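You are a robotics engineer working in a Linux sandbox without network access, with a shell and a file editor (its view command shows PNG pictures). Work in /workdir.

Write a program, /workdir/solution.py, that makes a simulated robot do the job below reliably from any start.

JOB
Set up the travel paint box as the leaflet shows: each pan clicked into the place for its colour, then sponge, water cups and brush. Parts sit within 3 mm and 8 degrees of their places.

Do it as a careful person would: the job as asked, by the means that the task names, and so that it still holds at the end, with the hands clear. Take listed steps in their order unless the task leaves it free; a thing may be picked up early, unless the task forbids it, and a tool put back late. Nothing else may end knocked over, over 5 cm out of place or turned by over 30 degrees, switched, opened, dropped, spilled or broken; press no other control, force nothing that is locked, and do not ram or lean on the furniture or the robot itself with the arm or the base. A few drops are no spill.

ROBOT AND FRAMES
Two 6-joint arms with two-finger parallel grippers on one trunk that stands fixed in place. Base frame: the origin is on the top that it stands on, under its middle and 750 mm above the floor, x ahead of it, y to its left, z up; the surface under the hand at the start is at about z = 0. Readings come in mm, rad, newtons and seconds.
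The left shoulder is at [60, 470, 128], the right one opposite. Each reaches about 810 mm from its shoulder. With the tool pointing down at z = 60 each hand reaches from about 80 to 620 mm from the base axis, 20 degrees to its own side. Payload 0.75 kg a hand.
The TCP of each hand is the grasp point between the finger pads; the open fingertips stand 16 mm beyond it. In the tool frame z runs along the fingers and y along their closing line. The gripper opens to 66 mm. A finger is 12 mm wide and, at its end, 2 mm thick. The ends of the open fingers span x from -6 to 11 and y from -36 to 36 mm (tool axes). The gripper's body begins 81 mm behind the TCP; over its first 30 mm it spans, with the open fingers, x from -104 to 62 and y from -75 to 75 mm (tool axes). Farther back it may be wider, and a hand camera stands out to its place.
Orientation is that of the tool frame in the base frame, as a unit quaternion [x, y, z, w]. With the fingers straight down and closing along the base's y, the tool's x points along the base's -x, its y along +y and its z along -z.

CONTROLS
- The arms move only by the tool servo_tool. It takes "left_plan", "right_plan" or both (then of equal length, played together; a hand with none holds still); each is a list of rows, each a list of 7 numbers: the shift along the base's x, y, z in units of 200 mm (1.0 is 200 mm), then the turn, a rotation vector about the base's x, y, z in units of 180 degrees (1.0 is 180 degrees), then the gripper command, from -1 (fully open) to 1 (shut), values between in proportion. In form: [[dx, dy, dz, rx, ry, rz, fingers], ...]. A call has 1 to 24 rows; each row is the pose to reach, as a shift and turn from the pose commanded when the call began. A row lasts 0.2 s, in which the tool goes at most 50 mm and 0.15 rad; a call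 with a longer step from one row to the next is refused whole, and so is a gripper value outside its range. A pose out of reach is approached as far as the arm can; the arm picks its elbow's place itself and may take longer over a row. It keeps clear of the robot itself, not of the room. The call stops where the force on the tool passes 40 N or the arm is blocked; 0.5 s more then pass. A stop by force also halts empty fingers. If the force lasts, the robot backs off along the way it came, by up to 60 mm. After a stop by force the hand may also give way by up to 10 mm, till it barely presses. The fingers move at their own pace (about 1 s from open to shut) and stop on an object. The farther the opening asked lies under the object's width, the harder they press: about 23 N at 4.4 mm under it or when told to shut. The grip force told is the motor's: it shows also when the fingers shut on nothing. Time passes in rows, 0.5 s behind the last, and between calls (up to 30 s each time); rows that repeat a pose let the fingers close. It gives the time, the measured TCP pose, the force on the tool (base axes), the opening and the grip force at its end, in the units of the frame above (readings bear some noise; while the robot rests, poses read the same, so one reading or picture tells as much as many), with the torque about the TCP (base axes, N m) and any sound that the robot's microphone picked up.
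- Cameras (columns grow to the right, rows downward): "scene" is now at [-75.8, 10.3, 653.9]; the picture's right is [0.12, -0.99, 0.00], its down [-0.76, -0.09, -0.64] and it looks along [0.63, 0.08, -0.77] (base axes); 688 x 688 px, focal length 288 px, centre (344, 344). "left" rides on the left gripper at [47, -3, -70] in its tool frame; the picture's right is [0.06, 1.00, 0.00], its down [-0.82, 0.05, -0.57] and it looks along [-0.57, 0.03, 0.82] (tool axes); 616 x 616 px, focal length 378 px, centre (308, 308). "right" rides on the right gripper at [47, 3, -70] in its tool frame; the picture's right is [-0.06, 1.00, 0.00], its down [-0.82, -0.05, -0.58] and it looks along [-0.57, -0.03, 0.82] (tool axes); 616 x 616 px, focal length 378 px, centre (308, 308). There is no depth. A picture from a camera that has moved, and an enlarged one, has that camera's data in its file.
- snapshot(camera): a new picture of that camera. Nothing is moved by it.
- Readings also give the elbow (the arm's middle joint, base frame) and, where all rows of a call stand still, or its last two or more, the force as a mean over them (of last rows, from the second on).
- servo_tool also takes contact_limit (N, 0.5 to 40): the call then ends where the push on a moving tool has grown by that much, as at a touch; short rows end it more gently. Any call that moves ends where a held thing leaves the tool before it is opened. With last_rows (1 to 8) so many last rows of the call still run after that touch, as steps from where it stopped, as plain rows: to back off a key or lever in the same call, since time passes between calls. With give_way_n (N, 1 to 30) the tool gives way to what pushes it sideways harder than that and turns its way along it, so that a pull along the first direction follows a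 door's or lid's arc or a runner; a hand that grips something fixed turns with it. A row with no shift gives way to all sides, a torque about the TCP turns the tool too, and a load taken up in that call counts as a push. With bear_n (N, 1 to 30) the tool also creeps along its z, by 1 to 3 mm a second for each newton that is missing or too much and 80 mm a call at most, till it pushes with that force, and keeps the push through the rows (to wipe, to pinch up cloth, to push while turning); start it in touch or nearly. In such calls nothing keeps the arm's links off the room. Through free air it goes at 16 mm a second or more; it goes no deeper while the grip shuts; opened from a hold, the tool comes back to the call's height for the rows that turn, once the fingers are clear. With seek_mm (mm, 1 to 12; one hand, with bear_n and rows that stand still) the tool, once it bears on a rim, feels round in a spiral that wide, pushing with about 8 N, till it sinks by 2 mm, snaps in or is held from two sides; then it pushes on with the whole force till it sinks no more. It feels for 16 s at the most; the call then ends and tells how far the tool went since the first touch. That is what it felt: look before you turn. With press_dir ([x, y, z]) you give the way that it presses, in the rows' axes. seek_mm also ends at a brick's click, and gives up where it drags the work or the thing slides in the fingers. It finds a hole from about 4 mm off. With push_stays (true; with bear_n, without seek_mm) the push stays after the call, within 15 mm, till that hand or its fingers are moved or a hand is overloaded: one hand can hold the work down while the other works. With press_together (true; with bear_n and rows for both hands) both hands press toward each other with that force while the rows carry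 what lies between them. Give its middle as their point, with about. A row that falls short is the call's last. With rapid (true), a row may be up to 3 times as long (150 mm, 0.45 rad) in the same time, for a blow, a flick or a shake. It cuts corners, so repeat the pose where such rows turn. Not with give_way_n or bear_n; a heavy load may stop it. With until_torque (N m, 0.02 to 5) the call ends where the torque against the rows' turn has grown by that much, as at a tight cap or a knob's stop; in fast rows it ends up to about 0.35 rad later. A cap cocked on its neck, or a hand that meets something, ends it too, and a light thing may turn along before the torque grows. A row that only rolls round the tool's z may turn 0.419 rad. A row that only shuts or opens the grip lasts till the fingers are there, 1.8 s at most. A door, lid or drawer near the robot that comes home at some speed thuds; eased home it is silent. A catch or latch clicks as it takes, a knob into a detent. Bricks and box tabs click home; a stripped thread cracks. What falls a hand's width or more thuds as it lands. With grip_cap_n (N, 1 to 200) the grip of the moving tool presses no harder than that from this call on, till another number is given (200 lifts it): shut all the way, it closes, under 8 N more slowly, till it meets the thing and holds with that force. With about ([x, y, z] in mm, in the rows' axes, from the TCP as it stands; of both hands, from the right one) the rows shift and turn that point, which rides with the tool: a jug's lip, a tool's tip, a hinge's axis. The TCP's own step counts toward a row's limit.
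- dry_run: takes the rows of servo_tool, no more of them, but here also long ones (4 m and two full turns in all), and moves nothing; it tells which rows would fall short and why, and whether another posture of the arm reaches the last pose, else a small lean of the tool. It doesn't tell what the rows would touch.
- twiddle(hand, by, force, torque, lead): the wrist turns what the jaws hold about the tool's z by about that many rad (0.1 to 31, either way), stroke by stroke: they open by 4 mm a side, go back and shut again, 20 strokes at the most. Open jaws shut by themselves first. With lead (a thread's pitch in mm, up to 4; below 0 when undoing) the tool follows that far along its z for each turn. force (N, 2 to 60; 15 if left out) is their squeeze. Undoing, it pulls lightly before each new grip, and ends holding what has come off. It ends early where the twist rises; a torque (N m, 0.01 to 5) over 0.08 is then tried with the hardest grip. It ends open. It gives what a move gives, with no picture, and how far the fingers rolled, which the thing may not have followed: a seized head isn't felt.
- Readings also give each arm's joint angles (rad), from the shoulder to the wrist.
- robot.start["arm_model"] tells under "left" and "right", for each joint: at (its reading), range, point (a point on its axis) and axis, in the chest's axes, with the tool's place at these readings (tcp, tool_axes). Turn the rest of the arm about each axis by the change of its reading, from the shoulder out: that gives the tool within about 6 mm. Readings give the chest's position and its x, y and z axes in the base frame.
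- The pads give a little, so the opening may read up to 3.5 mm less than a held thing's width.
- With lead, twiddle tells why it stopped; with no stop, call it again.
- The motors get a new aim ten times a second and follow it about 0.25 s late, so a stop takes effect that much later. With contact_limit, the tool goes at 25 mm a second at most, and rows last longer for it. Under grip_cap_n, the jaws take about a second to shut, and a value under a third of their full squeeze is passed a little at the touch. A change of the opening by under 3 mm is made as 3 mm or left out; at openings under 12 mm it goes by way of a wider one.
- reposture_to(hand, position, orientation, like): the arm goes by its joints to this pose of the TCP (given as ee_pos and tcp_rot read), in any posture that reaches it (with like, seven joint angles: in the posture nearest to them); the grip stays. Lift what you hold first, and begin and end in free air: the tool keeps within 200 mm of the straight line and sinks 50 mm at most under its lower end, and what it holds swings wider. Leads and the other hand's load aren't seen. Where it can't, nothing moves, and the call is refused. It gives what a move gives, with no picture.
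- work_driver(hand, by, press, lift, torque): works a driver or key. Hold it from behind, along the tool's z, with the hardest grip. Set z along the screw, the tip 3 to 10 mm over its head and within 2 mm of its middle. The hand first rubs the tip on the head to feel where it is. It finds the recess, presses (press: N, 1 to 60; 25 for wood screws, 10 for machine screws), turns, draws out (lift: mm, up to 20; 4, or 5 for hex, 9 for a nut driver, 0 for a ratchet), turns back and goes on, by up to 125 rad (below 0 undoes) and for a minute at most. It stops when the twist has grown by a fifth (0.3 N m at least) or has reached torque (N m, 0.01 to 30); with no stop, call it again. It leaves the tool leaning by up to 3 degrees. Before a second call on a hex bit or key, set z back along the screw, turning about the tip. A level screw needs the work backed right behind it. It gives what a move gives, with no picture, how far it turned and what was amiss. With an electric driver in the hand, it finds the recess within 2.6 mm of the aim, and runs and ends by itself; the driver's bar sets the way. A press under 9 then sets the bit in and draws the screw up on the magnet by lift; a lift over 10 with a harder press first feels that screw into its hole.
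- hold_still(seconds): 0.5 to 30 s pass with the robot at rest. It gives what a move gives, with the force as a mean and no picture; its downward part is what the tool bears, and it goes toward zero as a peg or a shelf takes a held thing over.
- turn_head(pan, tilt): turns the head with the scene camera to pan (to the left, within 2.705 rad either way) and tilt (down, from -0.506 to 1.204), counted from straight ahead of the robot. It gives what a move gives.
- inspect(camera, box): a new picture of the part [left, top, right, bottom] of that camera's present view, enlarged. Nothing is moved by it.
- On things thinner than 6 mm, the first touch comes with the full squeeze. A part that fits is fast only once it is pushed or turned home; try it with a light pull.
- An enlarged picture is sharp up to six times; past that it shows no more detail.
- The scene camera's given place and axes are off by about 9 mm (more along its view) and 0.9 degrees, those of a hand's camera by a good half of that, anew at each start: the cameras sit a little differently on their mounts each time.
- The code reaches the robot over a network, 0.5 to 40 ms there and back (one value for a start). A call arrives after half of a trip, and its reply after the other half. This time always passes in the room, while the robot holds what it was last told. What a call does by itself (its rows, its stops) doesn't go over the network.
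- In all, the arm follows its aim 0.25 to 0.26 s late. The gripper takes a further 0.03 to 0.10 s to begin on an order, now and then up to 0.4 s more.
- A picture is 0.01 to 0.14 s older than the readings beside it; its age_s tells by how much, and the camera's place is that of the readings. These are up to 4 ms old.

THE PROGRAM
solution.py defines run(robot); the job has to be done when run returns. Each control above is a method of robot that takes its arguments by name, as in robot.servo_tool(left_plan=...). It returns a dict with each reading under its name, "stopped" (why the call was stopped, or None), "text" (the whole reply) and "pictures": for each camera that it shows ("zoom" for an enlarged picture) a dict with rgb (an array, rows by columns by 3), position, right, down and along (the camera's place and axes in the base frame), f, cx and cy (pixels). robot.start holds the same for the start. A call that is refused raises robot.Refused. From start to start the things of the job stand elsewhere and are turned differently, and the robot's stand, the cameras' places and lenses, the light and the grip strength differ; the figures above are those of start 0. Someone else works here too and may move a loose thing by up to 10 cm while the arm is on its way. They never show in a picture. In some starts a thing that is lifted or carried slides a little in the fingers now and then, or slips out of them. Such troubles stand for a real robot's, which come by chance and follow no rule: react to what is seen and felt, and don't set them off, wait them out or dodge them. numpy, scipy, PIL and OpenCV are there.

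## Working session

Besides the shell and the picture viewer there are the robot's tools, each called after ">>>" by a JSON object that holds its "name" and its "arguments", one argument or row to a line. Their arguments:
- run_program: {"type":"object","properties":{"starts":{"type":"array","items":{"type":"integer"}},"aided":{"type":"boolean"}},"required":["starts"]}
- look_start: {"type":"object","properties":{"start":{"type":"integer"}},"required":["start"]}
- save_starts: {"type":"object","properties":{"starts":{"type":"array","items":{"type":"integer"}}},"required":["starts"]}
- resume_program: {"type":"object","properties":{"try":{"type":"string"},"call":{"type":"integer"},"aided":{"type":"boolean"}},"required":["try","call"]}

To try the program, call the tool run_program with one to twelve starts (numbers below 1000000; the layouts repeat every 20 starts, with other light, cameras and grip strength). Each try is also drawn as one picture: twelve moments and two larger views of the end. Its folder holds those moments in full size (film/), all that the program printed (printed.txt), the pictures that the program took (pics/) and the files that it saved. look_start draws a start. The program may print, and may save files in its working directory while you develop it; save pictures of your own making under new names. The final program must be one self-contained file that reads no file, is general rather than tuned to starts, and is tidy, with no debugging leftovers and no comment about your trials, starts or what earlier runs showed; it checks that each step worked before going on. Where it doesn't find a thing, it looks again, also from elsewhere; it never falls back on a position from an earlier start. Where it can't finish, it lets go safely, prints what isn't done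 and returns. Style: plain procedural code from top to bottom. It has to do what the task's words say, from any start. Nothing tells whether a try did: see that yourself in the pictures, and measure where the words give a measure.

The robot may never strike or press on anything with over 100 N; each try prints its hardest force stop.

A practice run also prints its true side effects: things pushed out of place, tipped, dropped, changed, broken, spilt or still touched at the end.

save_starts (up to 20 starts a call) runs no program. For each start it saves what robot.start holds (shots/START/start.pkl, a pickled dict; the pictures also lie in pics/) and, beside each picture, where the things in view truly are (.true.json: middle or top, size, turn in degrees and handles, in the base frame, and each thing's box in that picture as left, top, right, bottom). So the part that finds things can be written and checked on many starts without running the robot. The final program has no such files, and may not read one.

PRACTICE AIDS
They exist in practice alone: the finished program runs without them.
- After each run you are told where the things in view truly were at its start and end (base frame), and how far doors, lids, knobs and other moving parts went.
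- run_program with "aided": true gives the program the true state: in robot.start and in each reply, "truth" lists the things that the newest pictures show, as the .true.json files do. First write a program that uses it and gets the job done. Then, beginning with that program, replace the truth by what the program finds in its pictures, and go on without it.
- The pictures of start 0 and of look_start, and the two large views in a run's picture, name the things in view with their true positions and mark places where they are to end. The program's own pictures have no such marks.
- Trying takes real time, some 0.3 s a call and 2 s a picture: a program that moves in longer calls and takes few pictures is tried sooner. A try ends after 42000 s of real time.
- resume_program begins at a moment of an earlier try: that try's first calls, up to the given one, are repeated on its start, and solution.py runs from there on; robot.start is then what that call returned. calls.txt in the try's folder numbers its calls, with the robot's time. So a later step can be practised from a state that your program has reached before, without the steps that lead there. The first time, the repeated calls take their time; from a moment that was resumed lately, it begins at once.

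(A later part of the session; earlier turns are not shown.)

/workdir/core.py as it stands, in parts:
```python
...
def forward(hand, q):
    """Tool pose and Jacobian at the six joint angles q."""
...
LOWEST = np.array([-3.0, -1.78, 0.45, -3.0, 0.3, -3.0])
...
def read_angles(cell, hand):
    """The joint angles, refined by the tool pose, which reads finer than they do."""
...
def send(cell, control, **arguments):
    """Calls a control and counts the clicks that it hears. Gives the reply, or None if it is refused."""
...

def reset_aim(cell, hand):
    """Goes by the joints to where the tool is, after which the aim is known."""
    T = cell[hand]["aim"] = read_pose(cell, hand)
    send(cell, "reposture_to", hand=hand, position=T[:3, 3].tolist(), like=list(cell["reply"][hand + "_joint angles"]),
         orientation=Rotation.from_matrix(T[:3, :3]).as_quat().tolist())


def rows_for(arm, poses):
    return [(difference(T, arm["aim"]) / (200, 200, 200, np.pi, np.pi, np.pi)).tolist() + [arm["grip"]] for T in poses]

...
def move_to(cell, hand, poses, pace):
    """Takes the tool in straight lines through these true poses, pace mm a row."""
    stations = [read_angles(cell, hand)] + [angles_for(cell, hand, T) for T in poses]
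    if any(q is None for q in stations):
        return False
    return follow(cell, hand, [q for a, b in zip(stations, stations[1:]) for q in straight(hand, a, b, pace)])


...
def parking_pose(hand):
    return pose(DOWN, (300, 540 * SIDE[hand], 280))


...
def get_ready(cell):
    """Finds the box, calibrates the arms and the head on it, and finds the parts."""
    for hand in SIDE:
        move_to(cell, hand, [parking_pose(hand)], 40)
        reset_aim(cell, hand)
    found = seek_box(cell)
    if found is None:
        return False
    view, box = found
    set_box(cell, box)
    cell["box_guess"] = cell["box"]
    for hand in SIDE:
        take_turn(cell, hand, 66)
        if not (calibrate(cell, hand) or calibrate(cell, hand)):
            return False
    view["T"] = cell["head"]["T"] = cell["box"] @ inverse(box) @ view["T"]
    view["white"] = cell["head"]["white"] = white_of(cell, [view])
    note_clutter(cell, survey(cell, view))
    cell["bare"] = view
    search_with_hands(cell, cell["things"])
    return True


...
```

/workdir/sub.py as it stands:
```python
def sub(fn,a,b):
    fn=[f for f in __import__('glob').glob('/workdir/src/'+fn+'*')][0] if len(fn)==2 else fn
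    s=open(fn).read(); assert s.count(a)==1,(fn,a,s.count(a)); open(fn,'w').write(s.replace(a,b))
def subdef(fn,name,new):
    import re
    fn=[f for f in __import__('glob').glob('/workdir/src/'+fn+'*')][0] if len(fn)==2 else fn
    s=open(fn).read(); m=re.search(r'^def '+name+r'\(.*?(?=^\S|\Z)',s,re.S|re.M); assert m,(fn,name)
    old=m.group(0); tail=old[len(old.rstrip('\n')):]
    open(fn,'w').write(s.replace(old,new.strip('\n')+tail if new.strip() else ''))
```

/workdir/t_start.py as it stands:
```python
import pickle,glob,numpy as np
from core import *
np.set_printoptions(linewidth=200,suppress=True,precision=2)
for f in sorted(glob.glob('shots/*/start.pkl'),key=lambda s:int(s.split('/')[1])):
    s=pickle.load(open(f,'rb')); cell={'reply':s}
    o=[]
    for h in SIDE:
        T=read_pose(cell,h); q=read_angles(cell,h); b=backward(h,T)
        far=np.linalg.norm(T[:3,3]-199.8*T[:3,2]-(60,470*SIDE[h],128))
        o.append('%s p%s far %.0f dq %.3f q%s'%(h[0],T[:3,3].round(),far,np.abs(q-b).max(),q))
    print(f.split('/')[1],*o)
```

```bash
cd /workdir && python t_start.py | tail -41; cat src/p6_world.py
```

```text
154 l p[290.  20. 257.] far 606 dq nan q[ 1.1   0.8   0.2  -0.    2.16  1.1 ] r p[ 282. -309.  318.] far 478 dq 0.000 q[ 0.63 -0.23  1.52 -0.    1.87  0.63]
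1000 l p[343.  89. 221.] far 560 dq 0.000 q[ 0.93  0.44  0.98 -0.    1.74  0.93] r p[ 301. -187.  263.] far 502 dq 0.000 q[0.87 0.05 1.39 0.   1.71 0.86]
1001 l p[338. 106. 221.] far 546 dq 0.000 q[ 0.92  0.36  1.1  -0.    1.7   0.92] r p[ 314. -162.  223.] far 498 dq 0.000 q[0.88 0.14 1.41 0.   1.6  0.88]
1002 l p[338. 106. 221.] far 546 dq 0.000 q[0.92 0.37 1.09 0.   1.7  0.92] r p[ 320. -152.  222.] far 508 dq 0.000 q[0.88 0.19 1.35 0.   1.62 0.89]
1003 l p[326. 139. 222.] far 518 dq 0.000 q[ 0.89  0.23  1.28 -0.    1.63  0.89] r p[ 336. -113.  222.] far 540 dq 0.000 q[ 0.91  0.33  1.14 -0.    1.68  0.91]
1004 l p[345.  80. 221.] far 566 dq 0.000 q[0.94 0.47 0.92 0.   1.76 0.94] r p[ 296. -195.  279.] far 506 dq 0.000 q[0.86 0.03 1.36 0.01 1.76 0.86]
1005 l p[343.  90. 221.] far 560 dq 0.000 q[ 0.93  0.43  0.98 -0.    1.74  0.93] r p[ 304. -182.  292.] far 526 dq 0.000 q[0.87 0.09 1.24 0.   1.82 0.87]
1006 l p[339. 101. 221.] far 550 dq 0.000 q[ 0.92  0.39  1.06 -0.    1.71  0.92] r p[ 373. -189.  221.] far 515 dq 0.000 q[ 0.73  0.22  1.3  -0.    1.63  0.73]
1007 l p[368. 201. 222.] far 505 dq 0.000 q[ 0.72  0.18  1.37 -0.    1.61  0.72] r p[ 332. -123.  222.] far 531 dq 0.000 q[ 0.91  0.29  1.2  -0.    1.66  0.9 ]
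1008 l p[290.   8. 219.] far 596 dq 0.000 q[ 1.11  0.68  0.56 -0.    1.91  1.11] r p[ 332. -325.  284.] far 472 dq 0.000 q[ 0.49 -0.15  1.55 -0.    1.75  0.49]
1009 l p[353.  34. 221.] far 603 dq 0.001 q[0.98 0.78 0.38 0.   2.   0.98] r p[ 356. -310.  282.] far 489 dq 0.000 q[ 0.5  -0.06  1.46  0.    1.75  0.49]
1010 l p[324. 145. 222.] far 513 dq 0.000 q[ 0.89  0.21  1.32 -0.    1.62  0.89] r p[ 369. -198.  223.] far 508 dq 0.000 q[ 0.72  0.18  1.35 -0.    1.62  0.72]
1011 l p[346.  78. 220.] far 569 dq 0.000 q[ 0.94  0.49  0.9  -0.    1.77  0.94] r p[ 354. -224.  222.] far 485 dq 0.000 q[ 0.7   0.09  1.48 -0.    1.58  0.7 ]
1012 l p[346.  77. 221.] far 570 dq 0.000 q[ 0.94  0.49  0.89 -0.    1.77  0.94] r p[ 306. -177.  284.] far 524 dq 0.000 q[0.87 0.11 1.25 0.   1.8  0.87]
1013 l p[331. 127. 272.] far 558 dq 0.000 q[0.9  0.31 1.   0.   1.84 0.9 ] r p[ 324. -143.  222.] far 514 dq 0.000 q[ 0.89  0.22  1.31 -0.    1.63  0.89]
1014 l p[290.  17. 220.] far 589 dq 0.000 q[ 1.1   0.62  0.67 -0.    1.86  1.1 ] r p[ 399. -362.  224.] far 464 dq 0.000 q[ 0.31 -0.01  1.59 -0.    1.56  0.3 ]
1015 l p[337. 110. 222.] far 542 dq 0.000 q[ 0.92  0.35  1.12 -0.    1.69  0.91] r p[ 325. -141.  222.] far 516 dq 0.000 q[0.89 0.22 1.3  0.   1.63 0.89]
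1016 l p[396. 470. 205.] far 436 dq 0.000 q[ 0.   -0.07  1.73 -0.    1.49 -0.  ] r p[ 299. -292.  317.] far 491 dq 0.000 q[ 0.64 -0.16  1.45 -0.    1.86  0.64]
1017 l p[342.  95. 254.] far 573 dq 0.000 q[ 0.93  0.44  0.86 -0.    1.86  0.92] r p[ 360. -213.  222.] far 494 dq 0.000 q[0.71 0.13 1.43 0.   1.59 0.71]
1018 l p[332. 126. 221.] far 530 dq 0.000 q[ 0.9   0.29  1.21 -0.    1.66  0.9 ] r p[ 334. -118.  257.] far 556 dq 0.000 q[ 0.91  0.34  1.01 -0.    1.8   0.91]
1019 l p[331. 127. 252.] far 546 dq 0.000 q[0.9  0.3  1.09 0.   1.77 0.9 ] r p[ 315. -163.  291.] far 541 dq 0.000 q[ 0.88  0.18  1.13 -0.    1.84  0.87]
2008 l p[396. 470. 265.] far 477 dq 0.000 q[ 0.   -0.06  1.52 -0.    1.69  0.  ] r p[ 319. -345.  269.] far 447 dq 0.000 q[ 0.45 -0.22  1.68 -0.    1.7   0.45]
2009 l p[349.  60. 220.] far 583 dq 0.000 q[ 0.96  0.58  0.74 -0.    1.83  0.96] r p[ 341. -243.  272.] far 500 dq 0.000 q[ 0.68  0.02  1.39 -0.    1.73  0.68]
2014 l p[396. 471. 273.] far 483 dq 0.000 q[-0.   -0.06  1.49 -0.    1.72 -0.  ] r p[ 365. -399.  278.] far 470 dq 0.000 q[ 0.23 -0.14  1.56 -0.    1.73  0.23]
2016 l p[290.  -3. 221.] far 604 dq 0.001 q[1.12 0.79 0.36 0.   2.01 1.12] r p[ 410. -381.  250.] far 485 dq 0.000 q[ 0.25  0.01  1.48 -0.    1.66  0.25]
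2028 l p[397. 469. 289.] far 495 dq 0.000 q[ 0.   -0.05  1.43  0.    1.78  0.  ] r p[ 312. -334.  292.] far 464 dq 0.000 q[ 0.5  -0.22  1.59 -0.    1.77  0.5 ]
2029 l p[289.  16. 220.] far 589 dq 0.000 q[1.1  0.62 0.67 0.   1.86 1.1 ] r p[ 418. -402.  248.] far 486 dq 0.000 q[ 0.19  0.02  1.48 -0.    1.65  0.19]
2034 l p[290.  18. 220.] far 588 dq 0.000 q[1.1  0.61 0.68 0.   1.86 1.1 ] r p[ 309. -283.  343.] far 520 dq 0.000 q[ 0.65 -0.08  1.27 -0.    1.96  0.64]
2036 l p[396. 470. 205.] far 436 dq 0.000 q[ 0.   -0.07  1.73 -0.    1.49 -0.  ] r p[ 300. -366.  320.] far 472 dq 0.000 q[ 0.41 -0.28  1.55 -0.    1.87  0.41]
2048 l p[397. 470. 290.] far 496 dq 0.000 q[ 0.   -0.05  1.42 -0.    1.78  0.  ] r p[ 340. -424.  294.] far 464 dq 0.000 q[ 0.17 -0.22  1.59 -0.    1.78  0.17]
2049 l p[352.  41. 220.] far 598 dq 0.000 q[ 0.97  0.7   0.52 -0.    1.93  0.97] r p[ 356. -278.  264.] far 488 dq 0.000 q[ 0.57 -0.01  1.46 -0.    1.69  0.57]
2054 l p[396. 471. 265.] far 477 dq 0.000 q[-0.   -0.07  1.52 -0.    1.69 -0.  ] r p[ 372. -360.  269.] far 476 dq 0.000 q[ 0.34 -0.08  1.53  0.    1.7   0.34]
2056 l p[289.  22. 221.] far 584 dq 0.000 q[ 1.1   0.58  0.73 -0.    1.84  1.1 ] r p[ 292. -300.  333.] far 498 dq 0.000 q[ 0.63 -0.17  1.41 -0.    1.92  0.63]
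2068 l p[397. 469. 291.] far 497 dq 0.000 q[ 0.   -0.05  1.42  0.    1.78  0.  ] r p[ 395. -453.  296.] far 499 dq 0.000 q[ 0.05 -0.05  1.4  -0.    1.8   0.05]
2069 l p[290.  14. 221.] far 591 dq 0.000 q[ 1.1   0.64  0.64 -0.    1.88  1.1 ] r p[ 343. -239.  223.] far 471 dq 0.000 q[ 0.68  0.03  1.56 -0.    1.57  0.68]
2074 l p[395. 471. 204.] far 436 dq 0.000 q[-0.   -0.07  1.73 -0.    1.49 -0.  ] r p[ 336. -399.  339.] far 500 dq 0.000 q[ 0.25 -0.18  1.39 -0.    1.93  0.25]
2076 l p[397. 470. 269.] far 480 dq 0.000 q[ 0.   -0.06  1.51 -0.    1.7  -0.  ] r p[ 293. -365.  273.] far 430 dq 0.000 q[ 0.42 -0.33  1.76 -0.    1.72  0.42]
2088 l p[397. 469. 268.] far 480 dq 0.000 q[ 0.   -0.06  1.51 -0.    1.7   0.01] r p[ 418. -422.  272.] far 500 dq 0.000 q[ 0.14  0.02  1.4  -0.    1.73  0.14]
2089 l p[289.  16. 220.] far 590 dq 0.000 q[1.1  0.63 0.66 0.   1.87 1.1 ] r p[ 304. -288.  347.] far 519 dq 0.000 q[ 0.64 -0.1   1.28 -0.    1.97  0.64]
2094 l p[290.  -5. 219.] far 606 dq 0.005 q[ 1.12  0.86  0.23 -0.    2.07  1.12] r p[ 341. -333.  290.] far 480 dq 0.000 q[ 0.45 -0.13  1.51 -0.    1.77  0.45]
2096 l p[397. 470. 289.] far 495 dq 0.000 q[ 0.   -0.05  1.43 -0.    1.77 -0.  ] r p[ 330. -304.  293.] far 485 dq 0.000 q[ 0.55 -0.11  1.48 -0.    1.78  0.55]


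# ---------------------------------------------------------------- the kit and its surroundings

ACROSS = turn(np.pi / 2 * EZ)
BOARD_LEVEL = 13.0
BOARD = ((-102, -311, -18), (400, 311, -5))
LEAFLET = solid([(226 + d + 152 * t, y, -5 + 263 * t) for d in (0, 8) for y in (-213, 213) for t in (0, 1)])

# In the box's frame: board and leaflet; floor and lid; battens; walls; sponge and cup holders; brush rests.
KIT = [solid(corners(*BOARD)), LEAFLET] + [solid(corners((x0, y0, -5), (x1, y1, top))) for x0, x1, y0, y1, top in (
    (-61, 61, -120, 120, 0), (60, 188, -120, 120, 3),
    (-70, -62, -90, 90, 3), (-40, 40, 120, 129, 3), (-40, 40, -129, -120, 3),
    (-61.7, -59.3, -120, 120, 10), (59.3, 64, -120, 120, 10), (-61, 61, 117.7, 120, 10), (-61, 61, -120, -117.7, 10),
    (-41, 41, 84, 106, 3.3), (-47, 47, -113, -73, 2.6),
    (-8, 8, -5.1, 0.1, 7), (-8, 8, -59.8, -54.6, 7), (165, 183, -222, -213, 5.7), (165, 183, -277, -268, 5.7))]

# What the fingers must also keep out of: the prongs of the brush rests, and the sponge holder with a margin.
KEEP_OUT = [solid(corners((x0, y0, -5), (x1, y1, top))) for x0, x1, y0, y1, top in (
    (-8, 8, -5.1, 0.1, 12), (-8, 8, -59.8, -54.6, 12), (165, 183, -222, -213, 13), (165, 183, -277, -268, 13),
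    (-41, 41, 84, 106, 5.3))]

# In the base frame: the mast, the arms' bases and the wall behind the table.
ROBOT = [solid(prism(52, 0, 60)), solid(np.vstack([prism(35, 0, 90), prism(30, 500, 550) - (130, 0, 0)]))] + [
    solid(prism(radius, 0, top) + (60, y, 0)) for y in (470, -470) for radius, top in ((108, 22), (72, 78), (55, 170))]
WALL = solid(corners((690, -900, 0), (900, 900, 900)))

# The leaflet's steps: the back row, then the front row, each listed from right to left.
ROWS = (("purple", "pink", "red", "orange", "yellow", "white"), ("black", "grey", "brown", "green", "teal", "blue"))

# The kinds that are pressed home once they are in their places.
PRESSED_IN = ("pan", "sponge")

# Red, green and blue of each part, as shares of those of the box.
COLOURS = {"white": (1.22, 1.19, 1.11), "yellow": (1.16, 0.95, 0.13), "orange": (1.11, 0.55, 0.17),
           "red": (0.92, 0.22, 0.19), "pink": (1.16, 0.6, 0.76), "purple": (0.49, 0.3, 0.69),
           "blue": (0.22, 0.38, 0.83), "teal": (0.2, 0.67, 0.67), "green": (0.32, 0.65, 0.23),
           "brown": (0.52, 0.32, 0.22), "grey": (0.61, 0.63, 0.63), "black": (0.23, 0.23, 0.22),
           "sponge": (1.09, 0.92, 0.21), "back cup": (0.59, 0.83, 1.0), "front cup": (0.59, 0.83, 1.0),
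           "brush": (0.53, 0.34, 0.29)}

# Of each kind: its edge models, its coloured patches, the corners of its hull, the turns that leave
# it looking the same, the turns to try when seeking it and the grain (mm) of that search.
KINDS = {
    "pan": {"models": [pan_model(False), pan_model(True)],
            "patches": block_patches((19, 30, 12), (EX, -EX, EY, -EY, EZ)),
            "hull": corners((-9.5, -15, -6), (9.5, 15, 6)), "same": spins(2),
            "turns": turn_grid(14), "grain": 1.6},
    "sponge": {"models": [sponge_model()],
               "patches": block_patches((16, 76, 20), (EX, -EX, EY, -EY, EZ, -EZ)),
               "hull": corners((-8, -38, -10), (8, 38, 10)), "same": spins(2) + [R @ DOWN for R in spins(2)],
               "turns": np.array([R for R in turn_grid(18) if R[2, 2] > -0.1]), "grain": 2.6},
    "cup": {"models": [cup_model()],
            "patches": round_patches([(17, -7, 1, 0), (17, 0, 1, 0), (17, 7, 1, 0), (16.6, 14, 0, 1), (9, -14, 0, -1)]),
            "hull": prism(17.7, -14.3, 14.3), "same": spins(18),
            "turns": turn_grid(1, 10), "grain": 1.6},
    "brush": {"models": [brush_model()],
              "patches": round_patches([(4, z, 1, 0) for z in (-45, -20, 10)]),
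              "hull": prism(4.4, -71, 71, 8), "same": spins(24),
              "turns": np.array([R @ turn(a * EY) for R in spins(120) for a in (1.42, 1.57, 1.72)]), "grain": 3.0},
}
for shape in KINDS.values():
    shape["solid"] = solid(shape["hull"])
    outline = shape["models"][0][shape["models"][0][:, 15] == OUTLINE, :3]
    shape["skin"] = np.random.default_rng(0).permutation(outline)[:200]


def list_things():
    """The parts in the order of the leaflet, each with its place in the box's frame.

    Within a row, the pans beside the brush rests come first, while there is room to hold them by their sides."""
    places = [("pan", row[i], pose(ACROSS, (x, -53.2 + 23 * i, 3.0)))
              for row, x in zip(ROWS, (27.2, -27.2)) for i in (0, 2, 4, 1, 3, 5)]
    places += [("sponge", "sponge", pose(ACROSS, (0, 95, 7))),
               ("cup", "back cup", pose(p=(27.2, -93.35, 11.5))), ("cup", "front cup", pose(p=(-27.2, -93.35, 11.5))),
               ("brush", "brush", pose(turn(-np.pi / 2 * EX), (0, 3, 11.8)))]
    return [{"kind": kind, "name": name, "model": KINDS[kind]["models"][name == "white"], "place": place, "T": None,
             "seated": False, "pressed": kind not in PRESSED_IN, "done": False, "failed": [], "missed_at": [],
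             "slack": 0.0}
            for kind, name, place in places]


def loose_things(cell, but=None):
    return [thing for thing in cell["things"] if not thing["done"] and thing is not but]


def lying_about(cell, but=None):
    return [thing for thing in loose_things(cell, but) if thing["T"] is not None]


def place_of(cell, thing):
    return cell["box"] @ thing["place"]


def hull_of(thing, grow=0.0):
    return moved_solid(thing["T"], KINDS[thing["kind"]]["solid"] - (0, 0, 0, grow))


def supports(cell):
    """What a thing may lie on: the table first, then the board, the box and the leaflet."""
    return [np.array([[0, 0, 1.0, 0]])] + [moved_solid(cell["box"], planes) for planes in KIT]


def fixed_solids(cell):
    return supports(cell) + [moved_solid(cell["box"], planes) for planes in KEEP_OUT] + ROBOT + [WALL]


def other_solids(cell, thing=None, grow=0.0):
    return [hull_of(other, grow) for other in cell["things"] if other is not thing and other["T"] is not None]


def obstacles(cell, thing=None):
    return fixed_solids(cell) + other_solids(cell, thing) + cell["clutter"]


def solids_near(solids, X, reach):
    """The table, and those of the other solids that come within reach of the points X."""
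    middle = X.mean(0)
    reach += np.linalg.norm(X - middle, axis=1).max()
    return solids[:1] + [planes for planes in solids[1:] if clearance(planes, middle) < reach]


def least_clearance(solids, X):
    return np.min([clearance(planes, X).min(-1) for planes in solids], 0)


def on_board(cell, X, margin=0.0):
    local = apply(inverse(cell["box"]), X)[..., :2]
    return ((local > np.array(BOARD[0][:2]) + margin) & (local < np.array(BOARD[1][:2]) - margin)).all(-1)


def ground(cell, X):
    return np.where(on_board(cell, X), BOARD_LEVEL, 0.0)


def aligned(kind, T, like):
    """A round thing's pose, spun about its axis to be like another."""
    if kind not in ("cup", "brush"):
        return T
    x = unit(np.cross(like[:3, 1], T[:3, 2]))
    return pose(np.c_[x, np.cross(T[:3, 2], x), T[:3, 2]], T[:3, 3])


def squared(kind, T):
    """A round thing's pose, spun about its axis so that its x axis is level."""
    x = np.cross(EZ, T[:3, 2])
    if kind not in ("cup", "brush") or np.linalg.norm(x) < 0.1:
        return T
    return pose(np.c_[unit(x), np.cross(T[:3, 2], unit(x)), T[:3, 2]], T[:3, 3])
```

```bash
cd /workdir && python - <<'EOF'
from sub import *
subdef('p4','reset_aim','''
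def reset_aim(cell, hand):
    """Goes by the joints to where the tool is, bending the elbow a little if it is stretched. The aim is then known."""
    q = read_angles(cell, hand)
    q = q + max(LOWEST[2] - q[2], 0) * np.array([0, -0.5, 1, 0, -0.5, 0])
    T = cell[hand]["aim"] = forward(hand, q)[0]
    send(cell, "reposture_to", hand=hand, position=T[:3, 3].tolist(), like=np.insert(q, 2, 0).tolist(),
         orientation=Rotation.from_matrix(T[:3, :3]).as_quat().tolist())
''')
sub('p9','''        move_to(cell, hand, [parking_pose(hand)], 40)
        reset_aim(cell, hand)
''','''        reset_aim(cell, hand)
        if not any(move_to(cell, hand, [parking_pose(hand)], 40) for _ in range(3)):
            return False
        reset_aim(cell, hand)
''')
EOF
./build.sh devhook.py; awk 'length>120' core.py; cat src/p8_planning.py src/p5_calibrate.py
```

```text
# ---------------------------------------------------------------- planning grasps and ways

STEP_COST = 6.0
LOOK_HEIGHT = 35.0


def grasp_family(closing, width, points, depth=0.0, angles=range(0, 360, 10)):
    """Grasps that close along an axis of a thing, from all round it: tool pose, width, opening and cost.

    The fingertips lie by depth beyond one of the points; the first point is the best."""
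    start = EY if closing[2] else EZ
    rows = []
    for angle in np.radians(angles):
        z = turn(angle * closing) @ start
        R = np.c_[np.cross(closing, z), closing, z]
        for point in np.array(points, float):
            cost = (np.linalg.norm(point - points[0]) / np.abs(np.subtract(points, points[0])).max()) ** 2
            T = pose(R, point + depth * z - R @ TIP)
            rows += [(T, width, width + 13, cost), (T, width, width + 7, cost + 0.8)]
    return rows


GRASPS = {kind: dict(zip(("T", "width", "opening", "cost"), map(np.array, zip(*rows)))) for kind, rows in {
    "pan": grasp_family(EY, 30, [(x, 0, z) for z in (0.5, 3, -2.5) for x in (0, 3, -3, 5.8, -5.8)])
    + grasp_family(EX, 19, [(0, y, z) for z in (0.5, 3, -2.5) for y in (0, 8, -8)])
    + [row for way in (EZ, -EZ) for row in grasp_family(way, 12, [(0, 0, 0), (5, 0, 0), (-5, 0, 0)])],
    "sponge": grasp_family(EX, 16, [(0, y, 0) for y in (0, 13, -13, 26, -26)], -1.5)
    + grasp_family(EZ, 20, [(0, y, 0) for y in (0, 13, -13, 26, -26)], -0.5),
    "cup": grasp_family(EX, 34, [(0, 0, 5), (0, 0, -1)], 3),
    "brush": grasp_family(EX, 8.5, [(0, 0, z) for z in (-32, -22, -42, 12)], 2.5, range(55, 126, 5)),
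}.items()}

# The ways in which a thing may be laid down between two grasps.
RESTS = {"pan": [np.eye(3), turn(np.pi / 2 * EY)], "sponge": [np.eye(3), turn(np.pi / 2 * EX)],
         "cup": [np.eye(3), turn(np.pi / 2 * EX)], "brush": [turn(np.pi / 2 * EX)]}


def room_for(solids, tools, gaps):
    """How clear of the solids the hand is in each of these poses, beyond what its far parts need."""
    local = HAND[:, :3] + np.multiply.outer(np.broadcast_to(gaps, len(tools)) / 2, HAND[:, 3:] * EY)
    X = local @ tools[:, :3, :3].transpose(0, 2, 1) + tools[:, None, :3, 3]
    needed = np.interp(HAND[:, 2], (-240, -60, 0, 16), (15, 5, 1, 0))
    room = np.full(len(tools), np.inf)
    for part in (HAND[:, 2] > -10, (HAND[:, 2] <= -10) & (HAND[:, 2] > -55), HAND[:, 2] <= -55):
        points = np.ascontiguousarray(X[:, part])
        span = corners(points.min((0, 1)) - 35, points.max((0, 1)) + 35)
        for planes in solids:
            if (span @ planes[:, :3].T + planes[:, 3]).min(0).max() < 0:
                room = np.minimum(room, (clearance(planes, points) - needed[part]).min(1))
    return room


def fold(q):
    """How far the arm is folded up; from about 3.1 on, the hand comes too near to the arm's own base."""
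    return q[..., 2] + 0.5 * q[..., 4]


def is_allowed(cell, hand, tool):
    """Whether the robot lets the tool go to this pose; a dry run tells where the arm is tightly folded."""
    goal = angles_for(cell, hand, shifted(tool, -2 * EZ))
    if goal is None or fold(goal) < 2.8:
        return goal is not None
    rows = rows_for(cell[hand], [forward(hand, q)[0] for q in straight(hand, read_angles(cell, hand), goal, 150)])
    return f" {len(rows)} (" not in send(cell, "dry_run", **{hand + "_plan": rows})["text"]


def strain(cell, hand, tools):
    """What these tool poses cost the arm; infinite where it can't take them."""
    q = backward(hand, tools) - cell[hand]["errors"][:6]
    cost = (np.maximum(1.3 - q[:, 2], 0) / 0.35) ** 2 + (np.maximum(0.8 - q[:, 4], 0) / 0.3) ** 2
    cost += (np.maximum(fold(q) - 2.95, 0) / 0.08) ** 2 + (q[:, 3] / 1.5) ** 2 + (q[:, 5] / 5) ** 2
    return np.where(((q > LOWEST + 0.1) & (q < HIGHEST - 0.1)).all(1), cost, np.inf)


def tool_costs(cell, tools, openings, solids, lean):
    """For each hand, what it costs to take these tool poses. A tool that leans by lean costs one."""
    tilt, roll = np.arccos(np.clip(-tools[:, 2, 2], -1, 1)), tools[:, 2, 1]
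    raised = shifted(tools, 45 * EZ)
    costs = np.array([np.maximum(strain(cell, hand, tools), strain(cell, hand, raised)) for hand in SIDE])
    costs += np.where((tilt < 2.4 * lean) & (np.abs(roll) < 0.6), (tilt / lean) ** 2 + (roll / 0.3) ** 2, np.inf)
    fit = costs.min(0) < np.inf
    if fit.any():
        room = room_for(solids, tools[fit], np.broadcast_to(openings, len(tools))[fit])
        costs[:, fit] += np.where(room < -0.5, np.inf, (np.maximum(3 - room, 0) / 1.3) ** 2)
    return costs


def grasp_costs(cell, kind, T, solids, lean=0.5):
    """The cost for each hand, each pose that looks the same as T, and each grasp; and those poses."""
    grasps = GRASPS[kind]
    equals = T @ np.array([pose(R) for R in KINDS[kind]["same"]])
    tools = equals[:, None] @ grasps["T"]
    e, g = np.nonzero((tools[..., 2, 2] < -0.3) & (np.abs(tools[..., 2, 1]) < 0.6))
    costs = np.full((2,) + tools.shape[:2], np.inf)
    costs[:, e, g] = tool_costs(cell, tools[e, g], grasps["opening"][g], solids, lean)
    return costs, equals


def free_spots(cell, thing):
    """Poses in which the thing can lie well apart from all else, on the table or on the board."""
    shape, poses = KINDS[thing["kind"]], []
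    solids = obstacles(cell, thing)[2:]
    spots = [(-165, y) for y in range(-280, 281, 80)] + [(x, y) for x in (-40, 50) for y in (-250, -185, 185, 250)]
    for spot in apply(cell["box"], np.c_[spots, np.zeros(len(spots))]):
        for rest in RESTS[thing["kind"]]:
            alike = len([R for R in shape["same"] if np.allclose(rest @ R @ rest.T @ EZ, EZ)])
            for yaw in spins(8)[:max(1, 8 // alike)]:
                T = pose(yaw @ rest, (*spot[:2], ground(cell, spot) - (shape["hull"] @ rest[2]).min()))
                X = apply(T, shape["skin"])
                if least_clearance(solids, X) > 18 and np.ptp(ground(cell, X + 12 * unit(X - T[:3, 3]))) == 0:
                    poses.append(T)
    return poses


def plan_ways(cell, thing, aside):
    """For each hand and grasp: where to take the thing next, and the cost from there to its place.

    The cheapest way may lead over free spots, to change hands or to turn the thing upright.
    With aside, any free spot will do."""
    kind, solids, gripping = thing["kind"], obstacles(cell, thing), GRASPS[thing["kind"]]["cost"]
    goals = [grasp_costs(cell, kind, place_of(cell, thing), solids, lean=0.25)]
    direct = grasp_costs(cell, kind, thing["T"], solids)[0].min(1) + goals[0][0].min(1) + gripping
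    if aside or direct.min() > STEP_COST + 2:
        goals += [grasp_costs(cell, kind, T, solids) for T in free_spots(cell, thing)]
    tables = np.array([costs.min(1) for costs, _ in goals])
    poses = np.array([equals[costs.argmin(1)] for costs, equals in goals])
    values = np.r_[np.inf if aside else 0.0, np.full(len(goals) - 1, 0.0 if aside else np.inf)]
    for _ in range(3):
        onward = (tables + values[:, None, None]).min(0) + gripping
        values[1:] = np.minimum(values[1:], (tables[1:] + onward).min((1, 2)) + STEP_COST)
    totals = tables + values[:, None, None] + gripping
    best = totals.argmin(0)
    return {"cost": totals.min(0), "goal": np.take_along_axis(poses, best[None, ..., None, None], 0)[0],
            "final": best == 0}


def choose_move(cell, thing, ways, near=None):
    """The best hand and grasp with which to begin one of these ways, or None.

    Grasps like those that have failed cost more, and so do those that are turned far from the pose near."""
    grasps, (table, *others) = GRASPS[thing["kind"]], obstacles(cell, thing)
    solids = [table] + [planes + (0, 0, 0, thing["slack"]) for planes in others]
    costs, equals = grasp_costs(cell, thing["kind"], thing["T"], solids)
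    tools = equals[:, None] @ grasps["T"]

    def turned_from(T):
        return np.linalg.norm((tools - T)[..., :3, :3], axis=(2, 3))

    costs += ways["cost"][:, None] + sum(2.5 * (turned_from(T) < 0.3) for T in thing["failed"])
    if near is not None:
        costs += np.minimum(turned_from(near), 1.5)
    for _ in range(40):
        i, e, g = np.unravel_index(np.argmin(costs), costs.shape)
        if costs[i, e, g] == np.inf:
            break
        if is_allowed(cell, list(SIDE)[i], tools[e, g]):
            return {"hand": list(SIDE)[i], "tool": tools[e, g], "held": inverse(grasps["T"][g]),
                    "width": grasps["width"][g], "opening": grasps["opening"][g],
                    "goal": ways["goal"][i, g], "final": ways["final"][i, g]}
        costs[i][turned_from(tools[e, g]) < 0.05] = np.inf
    return None


def above(tool, height):
    """The tool pose raised by height, square to its fingers' closing line so that they touch nothing."""
    return shifted(tool, height * unit(EZ - tool[2, 1] * tool[:3, 1]))


def raised_angles(cell, hand, T, height):
    """Angles for T raised to at least this height, drawn in towards the shoulder as far as that needs."""
    inward = unit(np.array([60, 470 * SIDE[hand], 0]) - T[:3, 3] * (1, 1, 0))
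    tries = (angles_for(cell, hand, shifted(T, max(height - T[2, 3], 0) * EZ + d * inward)) for d in range(0, 99, 12))
    return next((q for q in tries if q is not None), None)


def travel(cell, hand, goal, thing=None, held=None):
    """Takes the tool, and the thing that it may hold, to the pose goal on a way that is clear."""
    solids = obstacles(cell, thing)
    gap, ways = max(gap_of(cell, hand), 33 * (1 - cell[hand]["grip"])), []
    start, end = read_angles(cell, hand), angles_for(cell, hand, goal)
    for height in (0, 85, 120, 170, 230):
        up, down = (raised_angles(cell, hand, T, height) for T in (true_pose(cell, hand), goal))
        if up is None or down is None or end is None:
            continue
        hub = angles_for(cell, hand, pose(DOWN, (280, 150 * SIDE[hand], max(height, 140))))
        for stations in ([up, down], [up, np.r_[hub[:5], (up[5] + down[5]) / 2], down]):
            across = [q for a, b in zip(stations, stations[1:]) for q in straight(hand, a, b, 40)]
            tools = np.array([forward(hand, q + cell[hand]["errors"][:6])[0] for q in [up] + across])
            room = room_for(solids, tools, gap).min()
            if thing is not None:
                skin = apply(held, KINDS[thing["kind"]]["skin"])
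                room = min(room, least_clearance(solids, np.vstack([apply(T, skin) for T in tools])))
            path = straight(hand, start, up, 22) + [up] + across + [down] + straight(hand, down, end, 22)
            ways.append((min(room, 20) - 0.05 * len(path), path))
    return bool(ways) and follow(cell, hand, max(ways, key=lambda way: way[0])[1])


# ---------------------------------------------------------------- calibration
# Each arm has 18 errors: joint offsets, joint flex under weight, and its camera's place.

ERROR_SPREAD = np.r_[0.04, 0.04, 0.04, 0.04, 0.04, 0.08, [1e-6, 0.003, 0.003, 0.003, 0.003, 1e-6], 5, 5, 5, [0.012] * 3]


def mount(cell, hand):
    return nudged(cell[hand]["mount"], cell[hand]["errors"][12:])


def take_picture(cell, camera, box=None):
    if box is None:
        return send(cell, "snapshot", camera=camera)["pictures"][camera]
    return send(cell, "inspect", camera=camera, box=[int(v) for v in box])["pictures"]["zoom"]


def hand_view(cell, hand):
    tool = true_pose(cell, hand)
    fingers = [moved_solid(tool, planes) for planes in finger_solids(gap_of(cell, hand))]
    return dict(make_view(take_picture(cell, hand), tool @ mount(cell, hand), fingers), white=cell[hand]["white"])


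def refit_box(view, T, reaches=(4, 3, 2, 1, 1), model=BOX_MODEL):
    return fit_model(view, model, T, reaches, spread=(20, 20, 20, 0.05, 0.05, 0.05))


def find_box(view, guess, radius, wobble, model=BOX_MODEL):
    """The box's pose as this view shows it, or None. As the pockets repeat, it is also tried one pocket further."""
    steps = np.arange(-wobble, wobble + 0.01, 0.05)
    turns = np.array([turn((a, b, c)) @ guess[:3, :3] for a in steps for b in steps for c in steps])
    starts = propose(view, model, turns, guess[:3, 3], radius, 3.5, 6) + [guess]
    T = max((refit_box(view, T, (9, 7, 5, 3, 2, 1), model) for T in starts), key=lambda fit: fit[1])[0]
    fits = [refit_box(view, shifted(T, T[:3, 1] * 23 * k), (7, 5, 3, 2, 1, 1), model) for k in (-1, 0, 1)]
    T, share, length = max(fits, key=lambda fit: fit[1])
    return T if share > 0.6 and length > 500 else None


def see_fingers(cell, hand, view):
    """The camera's place on the hand as the fingers in its picture tell it, or None."""
    model = finger_model(gap_of(cell, hand))
    view = dict(view, T=cell[hand]["mount"], solids=[])
    fits = [fit_model(view, model, pose(p=start), (8, 6, 4, 2, 1, 0.5, 0.5), pose(), (5, 5, 5, 0.012, 0.012, 0.012))
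            for start in ((0, 0, 0), (4, 0, 0), (-4, 0, 0), (0, 4, 0), (0, -4, 0))]
    T, share, _ = max(fits, key=lambda fit: fit[1])
    return inverse(T) @ cell[hand]["mount"] if share > 0.85 else None


def solve_errors(cell):
    """Finds the box's place and the arms' errors that explain all sightings of box and fingers."""
    def box_pose(x):
        return pose(turn(x[2] * EZ), (x[0], x[1], RIB_LEVEL))

    def misses(x):
        errors = dict(zip(SIDE, x[3:].reshape(2, 18) * ERROR_SPREAD))
        out = [x[3:]]
        for hand, q, load, box, fingers in cell["sightings"]:
            e = errors[hand]
            camera = nudged(cell[hand]["mount"], e[12:])
            seen = forward(hand, q + e[:6] + e[6:12] * load)[0] @ camera @ box
            out.append(difference(seen, box_pose(x)) / (0.5, 0.5, 0.7, 0.004, 0.004, 0.003))
            if fingers is not None:
                out.append(difference(camera @ inverse(fingers) @ pose(p=(4, 0, 12)), pose(p=(4, 0, 12)))
                           / (0.3, 0.3, 0.5, 0.012, 0.012, 0.008))
        return np.concatenate(out + [difference(box_pose(x), cell["box_guess"])[[0, 1, 5]] / (10, 10, 0.02)])

    start = np.r_[cell["box"][:2, 3], turn_vector(cell["box"][:3, :3])[2],
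                  np.ravel([cell[hand]["errors"] / ERROR_SPREAD for hand in SIDE])]
    x = least_squares(misses, start, loss="soft_l1", f_scale=2, x_scale="jac", max_nfev=12).x
    cell["box"] = box_pose(x)
    for hand, errors in zip(SIDE, x[3:].reshape(2, 18) * ERROR_SPREAD):
        cell[hand]["errors"] = errors


def viewing_pose(cell, hand, target, far, R):
    """The tool pose with the axes R whose camera has the target, so far away, above the fingers."""
    camera = pose(R) @ mount(cell, hand)
    return pose(R, target - camera[:3, 3] - far * unit(camera[:3, 2] - 0.3 * camera[:3, 1]))


def calibration_poses(cell, hand):
    """Tool poses from which the camera sees the box, in postures that differ as much as they can."""
    random, tools = np.random.default_rng(0), []
    for _ in range(1500):
        R = turn(np.r_[random.uniform(-0.55, 0.55, 2), 0]) @ turn(random.uniform(-np.pi, np.pi) * EZ) @ DOWN
        T = viewing_pose(cell, hand, cell["box"][:3, 3], random.uniform(170, 290), R)
        q = angles_for(cell, hand, T)
        if q is not None and abs(q[5]) < 2.7 and T[2, 3] > 85 and -(T @ mount(cell, hand))[2, 2] > 0.72:
            tools.append(T)
    tools = np.array(tools)
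    tools = tools[room_for(fixed_solids(cell), tools, 66) > 40]
    q = backward(hand, tools)
    chosen = [np.argmin(np.abs(q[:, 3]) + np.abs(q[:, 1] + q[:, 2] + q[:, 4] - np.pi))]
    for _ in range(8):
        chosen.append(np.argmax(np.linalg.norm((q[:, None] - q[chosen]) * (3, 3, 2, 1.5, 1.5, 0.5), axis=2).min(1)))
    return tools[sorted(chosen, key=lambda i: q[i, 5])]


def calibrate(cell, hand):
    """Learns the arm's errors, and its camera's white, from pictures of the empty box."""
    shots, earlier = [], cell["sightings"]
    for T in calibration_poses(cell, hand):
        if travel(cell, hand, T):
            view = hand_view(cell, hand)
            shots.append((read_angles(cell, hand), view, see_fingers(cell, hand, view)))
    for search in (True, False):
        cell["sightings"], errors = list(earlier), cell[hand]["errors"]
        for q, view, fingers in shots:
            load = weight_torques(hand, q)
            view["T"] = forward(hand, q + errors[:6] + errors[6:12] * load)[0] @ mount(cell, hand)
            box, share, _ = (find_box(view, cell["box"], 45, 0.1), 1, 0) if search else refit_box(view, cell["box"])
            if box is not None and share > 0.6:
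                cell["sightings"].append((hand, q, load, inverse(view["T"]) @ box, fingers))
        solve_errors(cell)
    cell[hand]["white"] = white_of(cell, [view for _, view, _ in shots])
    return len(cell["sightings"]) - len(earlier) >= 5
```

```bash
cd /workdir && cat tr.sh; grep -n "pink" runs/029_start157/trace.txt | head; awk '/INSTALL yellow/{f=1} f{print} /INSTALL pink/{exit}' runs/029_start157/trace.txt | cut -c1-190
```

```text
#!/bin/bash
# condensed trace of a run
grep -v "^        \(move\|travel\|gap\|push\)\|      box \[\|clutter" runs/$1*/trace.txt -h | cut -c1-${2:-150}
25:  clutter 10 [('purple', [553.0, -184.0, 19.0], 1), ('red', [404.0, 348.0, 19.0], 1), ('yellow', [166.0, 275.0, 10.0], 92), ('pink', [503.0, 336.0, 19.0], 0), ('orange', [310.0, -144.0, 19.0], 1), ('white', [258.0, -75.0, 19.0], 1), ('black', [292.0, -209.0, 19.0], 1), ('brown', [209.0, 327.0, 19.0], 0), ('teal', [422.0, -215.0, 19.0], 1), ('grey', [175.0, 176.0, 13.0], 26), ('green', [181.0, 89.0, 14.0], 38), ('blue', [408.0, 409.0, 15.0], 41), ('sponge', [352.0, 377.0, 23.0], 2), ('back cup', [380.0, -125.0, 27.0], 0), ('front cup', [202.0, -184.0, 27.0], 0), ('brush', [467.0, -123.0, 28.0], 91)]
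173: plan pink  cpu 0 call 168 t=379
175:    look pic 56 pink moved [ -0.5  -2.5   1.5   1.8   0.7 179.6] at [502.9 333.5  20.4] tilt 1 share 0.93 len 215 col 0.08
177:    look pic 57 pink moved [-0.1 -0.2  0.1  0.6 -0.8  0.1] at [502.8 333.4  20.5] tilt 0 share 0.89 len 239 col 0.10
182:  PICK pink left w30 o43 tilt 10>10 final gap 29.3
185:  LOWER refused pink
189:  clutter 10 [('pink', [500.0, 337.0, 19.0], 0), ('orange', [310.0, -144.0, 19.0], 1), ('white', [258.0, -75.0, 19.0], 1), ('black', [292.0, -209.0, 19.0], 1), ('brown', [209.0, 327.0, 19.0], 0), ('teal', [422.0, -215.0, 19.0], 0), ('grey', [175.0, 176.0, 13.0], 25), ('green', [180.0, 89.0, 14.0], 35), ('blue', [408.0, 409.0, 15.0], 40), ('sponge', [352.0, 377.0, 23.0], 2), ('back cup', [380.0, -125.0, 27.0], 0), ('front cup', [202.0, -184.0, 27.0], 0), ('brush', [467.0, -123.0, 28.0], 91)]
190: plan pink  cpu 0 call 189 t=410
192:    look pic 66 pink moved [-1.  -2.4  1.6 -0.3 -0.3 -0.3] at [498.6 334.2  20.5] tilt 0 share 0.91 len 241 col 0.09
197:  PICK pink left w30 o43 tilt 10>10 final gap 29.3
== INSTALL yellow True cpu 18 real 555
 plan pink  cpu 0 call 168 t=379
        travel left True [-0.1  1.   0.8  0.3 -0.1  0.2]
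    look pic 56 pink moved [ -0.5  -2.5   1.5   1.8   0.7 179.6] at [502.9 333.5  20.4] tilt 1 share 0.93 len 215 col 0.08
        travel left True [-1.4 -1.3  0.7  0.1  0.1  0. ]
    look pic 57 pink moved [-0.1 -0.2  0.1  0.6 -0.8  0.1] at [502.8 333.4  20.5] tilt 0 share 0.89 len 239 col 0.10
        gap 43 -> 42.6 0.1
        move True [ 0.1 -0.1 -0.6 -0.1  0.1 -0. ] F [ 0.5 -0.1  1.6] z 40
        gap 0 -> 29.3 16.5
        move True [-0.4  1.  -0.3 -0.1  0.3 -0.2] F [ 0.2 -0.3 -3. ] z 65
  PICK pink left w30 o43 tilt 10>10 final gap 29.3
      !! call 178 t=404 stopped stopped in row 6 (left hand): the held thing left the tool; the commanded pose is now the measured one heard None
        travel left False [166.6 253.7  92.3   4.5   1.6 126.8]
  LOWER refused pink
        travel left True [-2.7 -1.3  1.7 -0.1  0.1  0.2]
      box [ 0.  -0.3  0.1  0.1 -0.  -0.2] share 0.79 len 2104
identify pic 65 missing [] cpu 49
  clutter 10 [('pink', [500.0, 337.0, 19.0], 0), ('orange', [310.0, -144.0, 19.0], 1), ('white', [258.0, -75.0, 19.0], 1), ('black', [292.0, -209.0, 19.0], 1), ('brown', [209.0, 327.0, 19.0]
 plan pink  cpu 0 call 189 t=410
        travel left True [ 0.6 -0.7 -0.4  0.1 -0.  -0. ]
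    look pic 66 pink moved [-1.  -2.4  1.6 -0.3 -0.3 -0.3] at [498.6 334.2  20.5] tilt 0 share 0.91 len 241 col 0.09
        gap 43 -> 43.3 0.0
        move True [-0.7  0.8 -0.7  0.1  0.3  0.1] F [ 1.  -0.1  1.6] z 37
        gap 0 -> 29.3 16.6
        move True [-1.5 -0.4 -1.8 -0.1  0.4  0.1] F [-0.3  0.1 -1.9] z 62
  PICK pink left w30 o43 tilt 10>10 final gap 29.3
        travel left True [ 1.4 -0.1 -0.3  0.  -0.1  0.3]
    held pic 67 [-0.8  0.  -0.9  0.3 -0.4 -0. ] share 0.78 len 204 gap 29.3
      box [-0.3  0.5  0.9 -0.2 -0.3  0. ] share 0.81 len 700
        move True [ 0.8  1.3 -0.9  0.2  0.1 -0. ] F [-0.2 -1.1  1.9] z 47
    held pic 68 [-0.7  0.  -0.9  0.1 -0.3 -0.1] share 0.90 len 204 gap 29.3
      box [-0.1  0.4  1.  -0.3 -0.2  0.1] share 0.72 len 719
      stop at 0.5
        move True [ 0.2 -0.5  0.7  0.3  0.1  0.1] F [ 0.3 -0.5  1.6] z 38
        gap 36 -> 36.1 0.0
        move True [-0.1 -0.  -1.   0.4  0.2 -0.2] F [-0.4 -0.4 -2.5] z 73
      LETGO dz 0.0 F 1.6 gap 29.3 ff 16.2 | dz -0.5 F 1.4 gap 29.3 ff 16.0 | dz -0.5 F 0.2 gap 36.1 ff 0.0
      box [ 0.2 -0.1  0.8 -0.2 -0.2 -0.2] share 0.82 len 855
      seated? pink True [ 0.1 -0.3  1.2  0.1 -0.3 -0.1] share 0.66 len 212 col 0.07
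    look pic 69 pink SEATED
        travel left True [-1.  -1.1 -0.3 -0.   0.   0. ]
      box [-0.3 -0.   0.8 -0.2 -0.2  0. ] share 0.79 len 687
      seated? pink True [ 0.1 -0.3  1.2  0.8 -0.1  0. ] share 0.85 len 171 col 0.13
    look pic 70 pink SEATED
        move True [ 0.  -1.3  1.6  0.  -0.  -0. ] F [-0.3 -0.7  8.7] z 44
        push 14 True F [ 1.7 -4.5 19.9] [-0.   0.3 -0.3 -0.  -0.   0.1]
      !! call 210 t=477 stopped None heard snap
        push 22 True F [ 1.2 -2.2 22.8] [-0.2  0.5 -1.4 -0.2 -0.  -0. ]
        move True [ 0.   1.  -1.2 -0.1 -0.  -0.2] F [-0.2 -1.4 -2.5] z 69
  CLICK pink True
== INSTALL pink True cpu 54 real 751
```

```bash
cd /workdir && ./tr.sh 029_start160 170 | awk '/plan purple/{f=1} f{print} /INSTALL purple/{exit}'; ./tr.sh 029_start160 170 | awk '/plan black/{f=1} f{print} /INSTALL black/{exit}'; grep calibrate runs/029_start160/trace.txt | cut -c1-260
```

```text
 plan purple  cpu 0 call 59 t=120
    look pic 32 purple moved [ 0.6  2.1 -0.3 -0.7 -0.5 -0.2] at [ 377.9 -177.2   18.8] tilt 1 share 0.90 len 182 col 0.09
  PICK purple right w19 o32 tilt 11>10 final gap 18.2
    held pic 33 [-0.2 -0.2 -1.1  0.1 -0.1 -0.9] share 0.58 len 133 gap 18.2
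    held pic 34 [-0.3 -0.1 -0.9  0.2 -0.1 -0.8] share 0.55 len 133 gap 18.2
      stop at -1.5
    held pic 35 [-1.3 -0.4  0.2  0.4 -2.3 -1.3] share 0.57 len 133 gap 18.2
      stop at -1.5
    held pic 36 [-0.2  0.  -1.3  0.6  0.1 -0.9] share 0.56 len 133 gap 18.2
      stop at -1.5
    held pic 37 [-1.3 -0.   1.4  0.7  1.2 -0.7] share 0.58 len 153 gap 18.2
      stop at -1.5
      LETGO dz 0.0 F 12.5 gap 18.2 ff 15.7 | dz -0.2 F 6.2 gap 18.2 ff 15.7 | dz -0.2 F -0.8 gap 25.2 ff 0.1
      seated? purple False [ 1.2  0.9  1.8  3.5 -3.5 -0.1] share 0.50 len 162 col 0.22
    look pic 38 purple moved [ 0.1 -0.1 -1.7 -0.5  0.2  0.1] at [327.5  39.7  22.3] tilt 0 share 0.72 len 182 col 0.22
      seated? purple False [ 0.5 -0.6  0.7 -6.6 -2.1  0.9] share 0.60 len 163 col 0.14
    look pic 39 purple moved [  1.7   0.1   2.5  -0.  -28.3 177.6] at [329.1  39.8  24.8] tilt 18 share 0.94 len 101 col 0.13
  CLICK purple False
 plan purple  cpu 0 call 89 t=207
      seated? purple True [0.5 1.7 1.4 5.3 0.3 0.1] share 0.62 len 210 col 0.19
    look pic 40 purple SEATED
      seated? purple False [-0.2  0.5  2.3  3.2  3.2 -1.7] share 0.52 len 214 col 0.09
    look pic 41 purple moved [  -1.8    3.8    2.3   17.3   28.7 -175.5] at [327.   39.5  24.9] tilt 22 share 0.76 len 181 col 0.12
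  PICK purple left w19 o32 tilt 22>0 final gap 18.2
    held pic 42 [-1.  -0.   0.9  0.7 11.2 -0.3] share 0.84 len 153 gap 18.2
    held pic 43 [-0.7 -0.1 -0.1  0.7 10.7 -0.4] share 0.90 len 151 gap 18.2
      stop at -1.5
      LETGO dz 0.0 F 9.0 gap 18.2 ff 15.7 | dz 0.0 F 1.8 gap 18.2 ff 15.8 | dz 0.2 F -0.6 gap 25.2 ff 0.1
      seated? purple True [ 0.3 -0.2  0.8 -0.1  0.3  0.3] share 0.94 len 195 col 0.10
    look pic 44 purple SEATED
      seated? purple True [ 0.5  0.1  1.   0.7 -0.7  0.5] share 0.95 len 175 col 0.25
    look pic 45 purple SEATED
      !! call 112 t=253 stopped None heard snap
  CLICK purple True
== INSTALL purple True cpu 5 real 406
 plan black  cpu 0 call 294 t=662
    look pic 91 black moved [ 1.   6.5 -3.1  0.5  2.6  2.3] at [ 259.1 -227.7   10.4] tilt 34 share 0.87 len 159 col 0.12
      LETGO dz 0.0 F 19.9 gap 31.4 ff 0.1 | dz 0.1 F 5.5 gap 31.9 ff 0.2 | dz 0.6 F -1.2 gap 32.2 ff 0.1
  PICK black FAILED
 plan black  cpu 0 call 303 t=684
    look pic 92 black moved [-4.8 -4.2 -0.  -0.8 -5.2 -3.1] at [ 254.2 -231.9   10.3] tilt 33 share 0.91 len 173 col 0.03
  PICK black right w19 o32 tilt 24>10 final gap 18.2
    held pic 93 [ 0.2 -0.1 -1.5  0.1 -1.5 -0.8] share 0.67 len 160 gap 18.2
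    held pic 94 [ 0.2 -0.1 -1.5  0.5 -1.4 -0.6] share 0.72 len 160 gap 18.1
      stop at -1.5
  LOWER refused black
  SPOT_FOR [ 355.2 -163.2   19. ]
    held pic 95 [ 0.2 -0.  -1.5  0.5 -1.5 -0.6] share 0.63 len 155 gap 18.1
      stop at -1.5
      LETGO dz 0.0 F 13.5 gap 18.1 ff 16.0 | dz -0.1 F -0.6 gap 18.1 ff 15.8 | dz 0.0 F -1.0 gap 25.1 ff 0.0
    look pic 96 black moved [ 1.  -1.9 -2.1 -0.2  0.1  1. ] at [ 357.7 -165.2   18.5] tilt 0 share 0.94 len 212 col 0.19
 plan black  cpu 0 call 324 t=724
    look pic 97 black moved [-0.7 -0.5  0.1 -0.1  0.  -0.2] at [ 357.1 -165.7   18.6] tilt 0 share 0.94 len 215 col 0.16
  PICK black right w19 o32 tilt 0>0 final gap 18.1
    held pic 98 [-0.6 -0.  -1.2  0.6  0.1 -0.4] share 0.62 len 158 gap 18.1
    held pic 99 [-0.5  0.1 -1.2  0.6  0.2 -0.3] share 0.66 len 166 gap 18.1
      stop at -1.5
    held pic 100 [-0.6 -0.1 -1.4  0.8  1.2 -0.9] share 0.63 len 168 gap 18.2
      stop at -1.5
    held pic 101 [-0.6 -0.4 -1.7  0.6  2.1 -1.5] share 0.70 len 168 gap 18.2
      stop at -1.5
    held pic 102 [-0.7 -0.4 -1.7  0.6  2.8 -1.4] share 0.72 len 167 gap 18.2
      stop at -1.5
      LETGO dz 0.0 F 15.2 gap 18.2 ff 16.1 | dz 1.3 F 0.1 gap 18.2 ff 15.7 | dz 1.4 F -2.0 gap 25.2 ff 0.0
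      seated? black False [ 0.3  0.4  1.1  7.8 -1.9  2.2] share 0.57 len 198 col 0.16
    look pic 103 black moved [-0.8  0.1 -4.1  0.2 -0.4  0.5] at [272.5  40.2  22.6] tilt 1 share 0.67 len 214 col 0.17
      seated? black False [-0.2  1.2  1.1  7.2  0.8 -0.9] share 0.59 len 175 col 0.07
    look pic 104 black moved [ 3.7  1.6  3.3 18.9 -8.   4.4] at [276.2  41.7  25.8] tilt 21 share 0.71 len 171 col 0.07
  CLICK black False
 plan black  cpu 0 call 354 t=780
      seated? black True [-0.7  1.5 -1.1 -0.   2.4  1.2] share 0.66 len 136 col 0.36
    look pic 105 black SEATED
  PICK black left w19 o32 tilt 1>0 final gap 18.2
    held pic 106 [-0.   0.  -1.6 -0.1  1.8 -0.5] share 0.95 len 168 gap 18.2
    held pic 107 [-0.   0.  -1.5  0.   1.8 -0.4] share 0.94 len 171 gap 18.2
      stop at -1.5
      LETGO dz 0.0 F 6.3 gap 18.2 ff 15.6 | dz 0.0 F 0.1 gap 18.2 ff 15.9 | dz 0.2 F -1.3 gap 25.2 ff 0.0
      seated? black True [0.  0.  0.7 0.4 0.  0.5] share 0.96 len 196 col 0.16
    look pic 108 black SEATED
      seated? black True [-0.1  0.3  0.9  0.8 -0.2  0.3] share 0.94 len 184 col 0.13
    look pic 109 black SEATED
      !! call 376 t=822 stopped None heard snap
  CLICK black True
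== INSTALL black True cpu 10 real 1068
calibrate left True 9 [-0.2  0.3 -0.2 -0.1 -2.5  0.  -0.  -0.7  0.1  3.9  2.8 -0.   5.1  2.1 -4.   0.5  0.1 -0.6] box [303.6  90.9  18.    0.    0.    0.4] white [163.1 169.8 182.9] cpu 7
calibrate right True 17 [ 1.  -2.   0.5 -2.4 -3.   7.3  0.   1.   1.7 27.   2.4  0.   8.   2.1 -2.9 -0.3  0.3 -1.4] box [301.1  89.2  18.    0.    0.    0.1] white [149.4 150.  156.7] cpu 9
```

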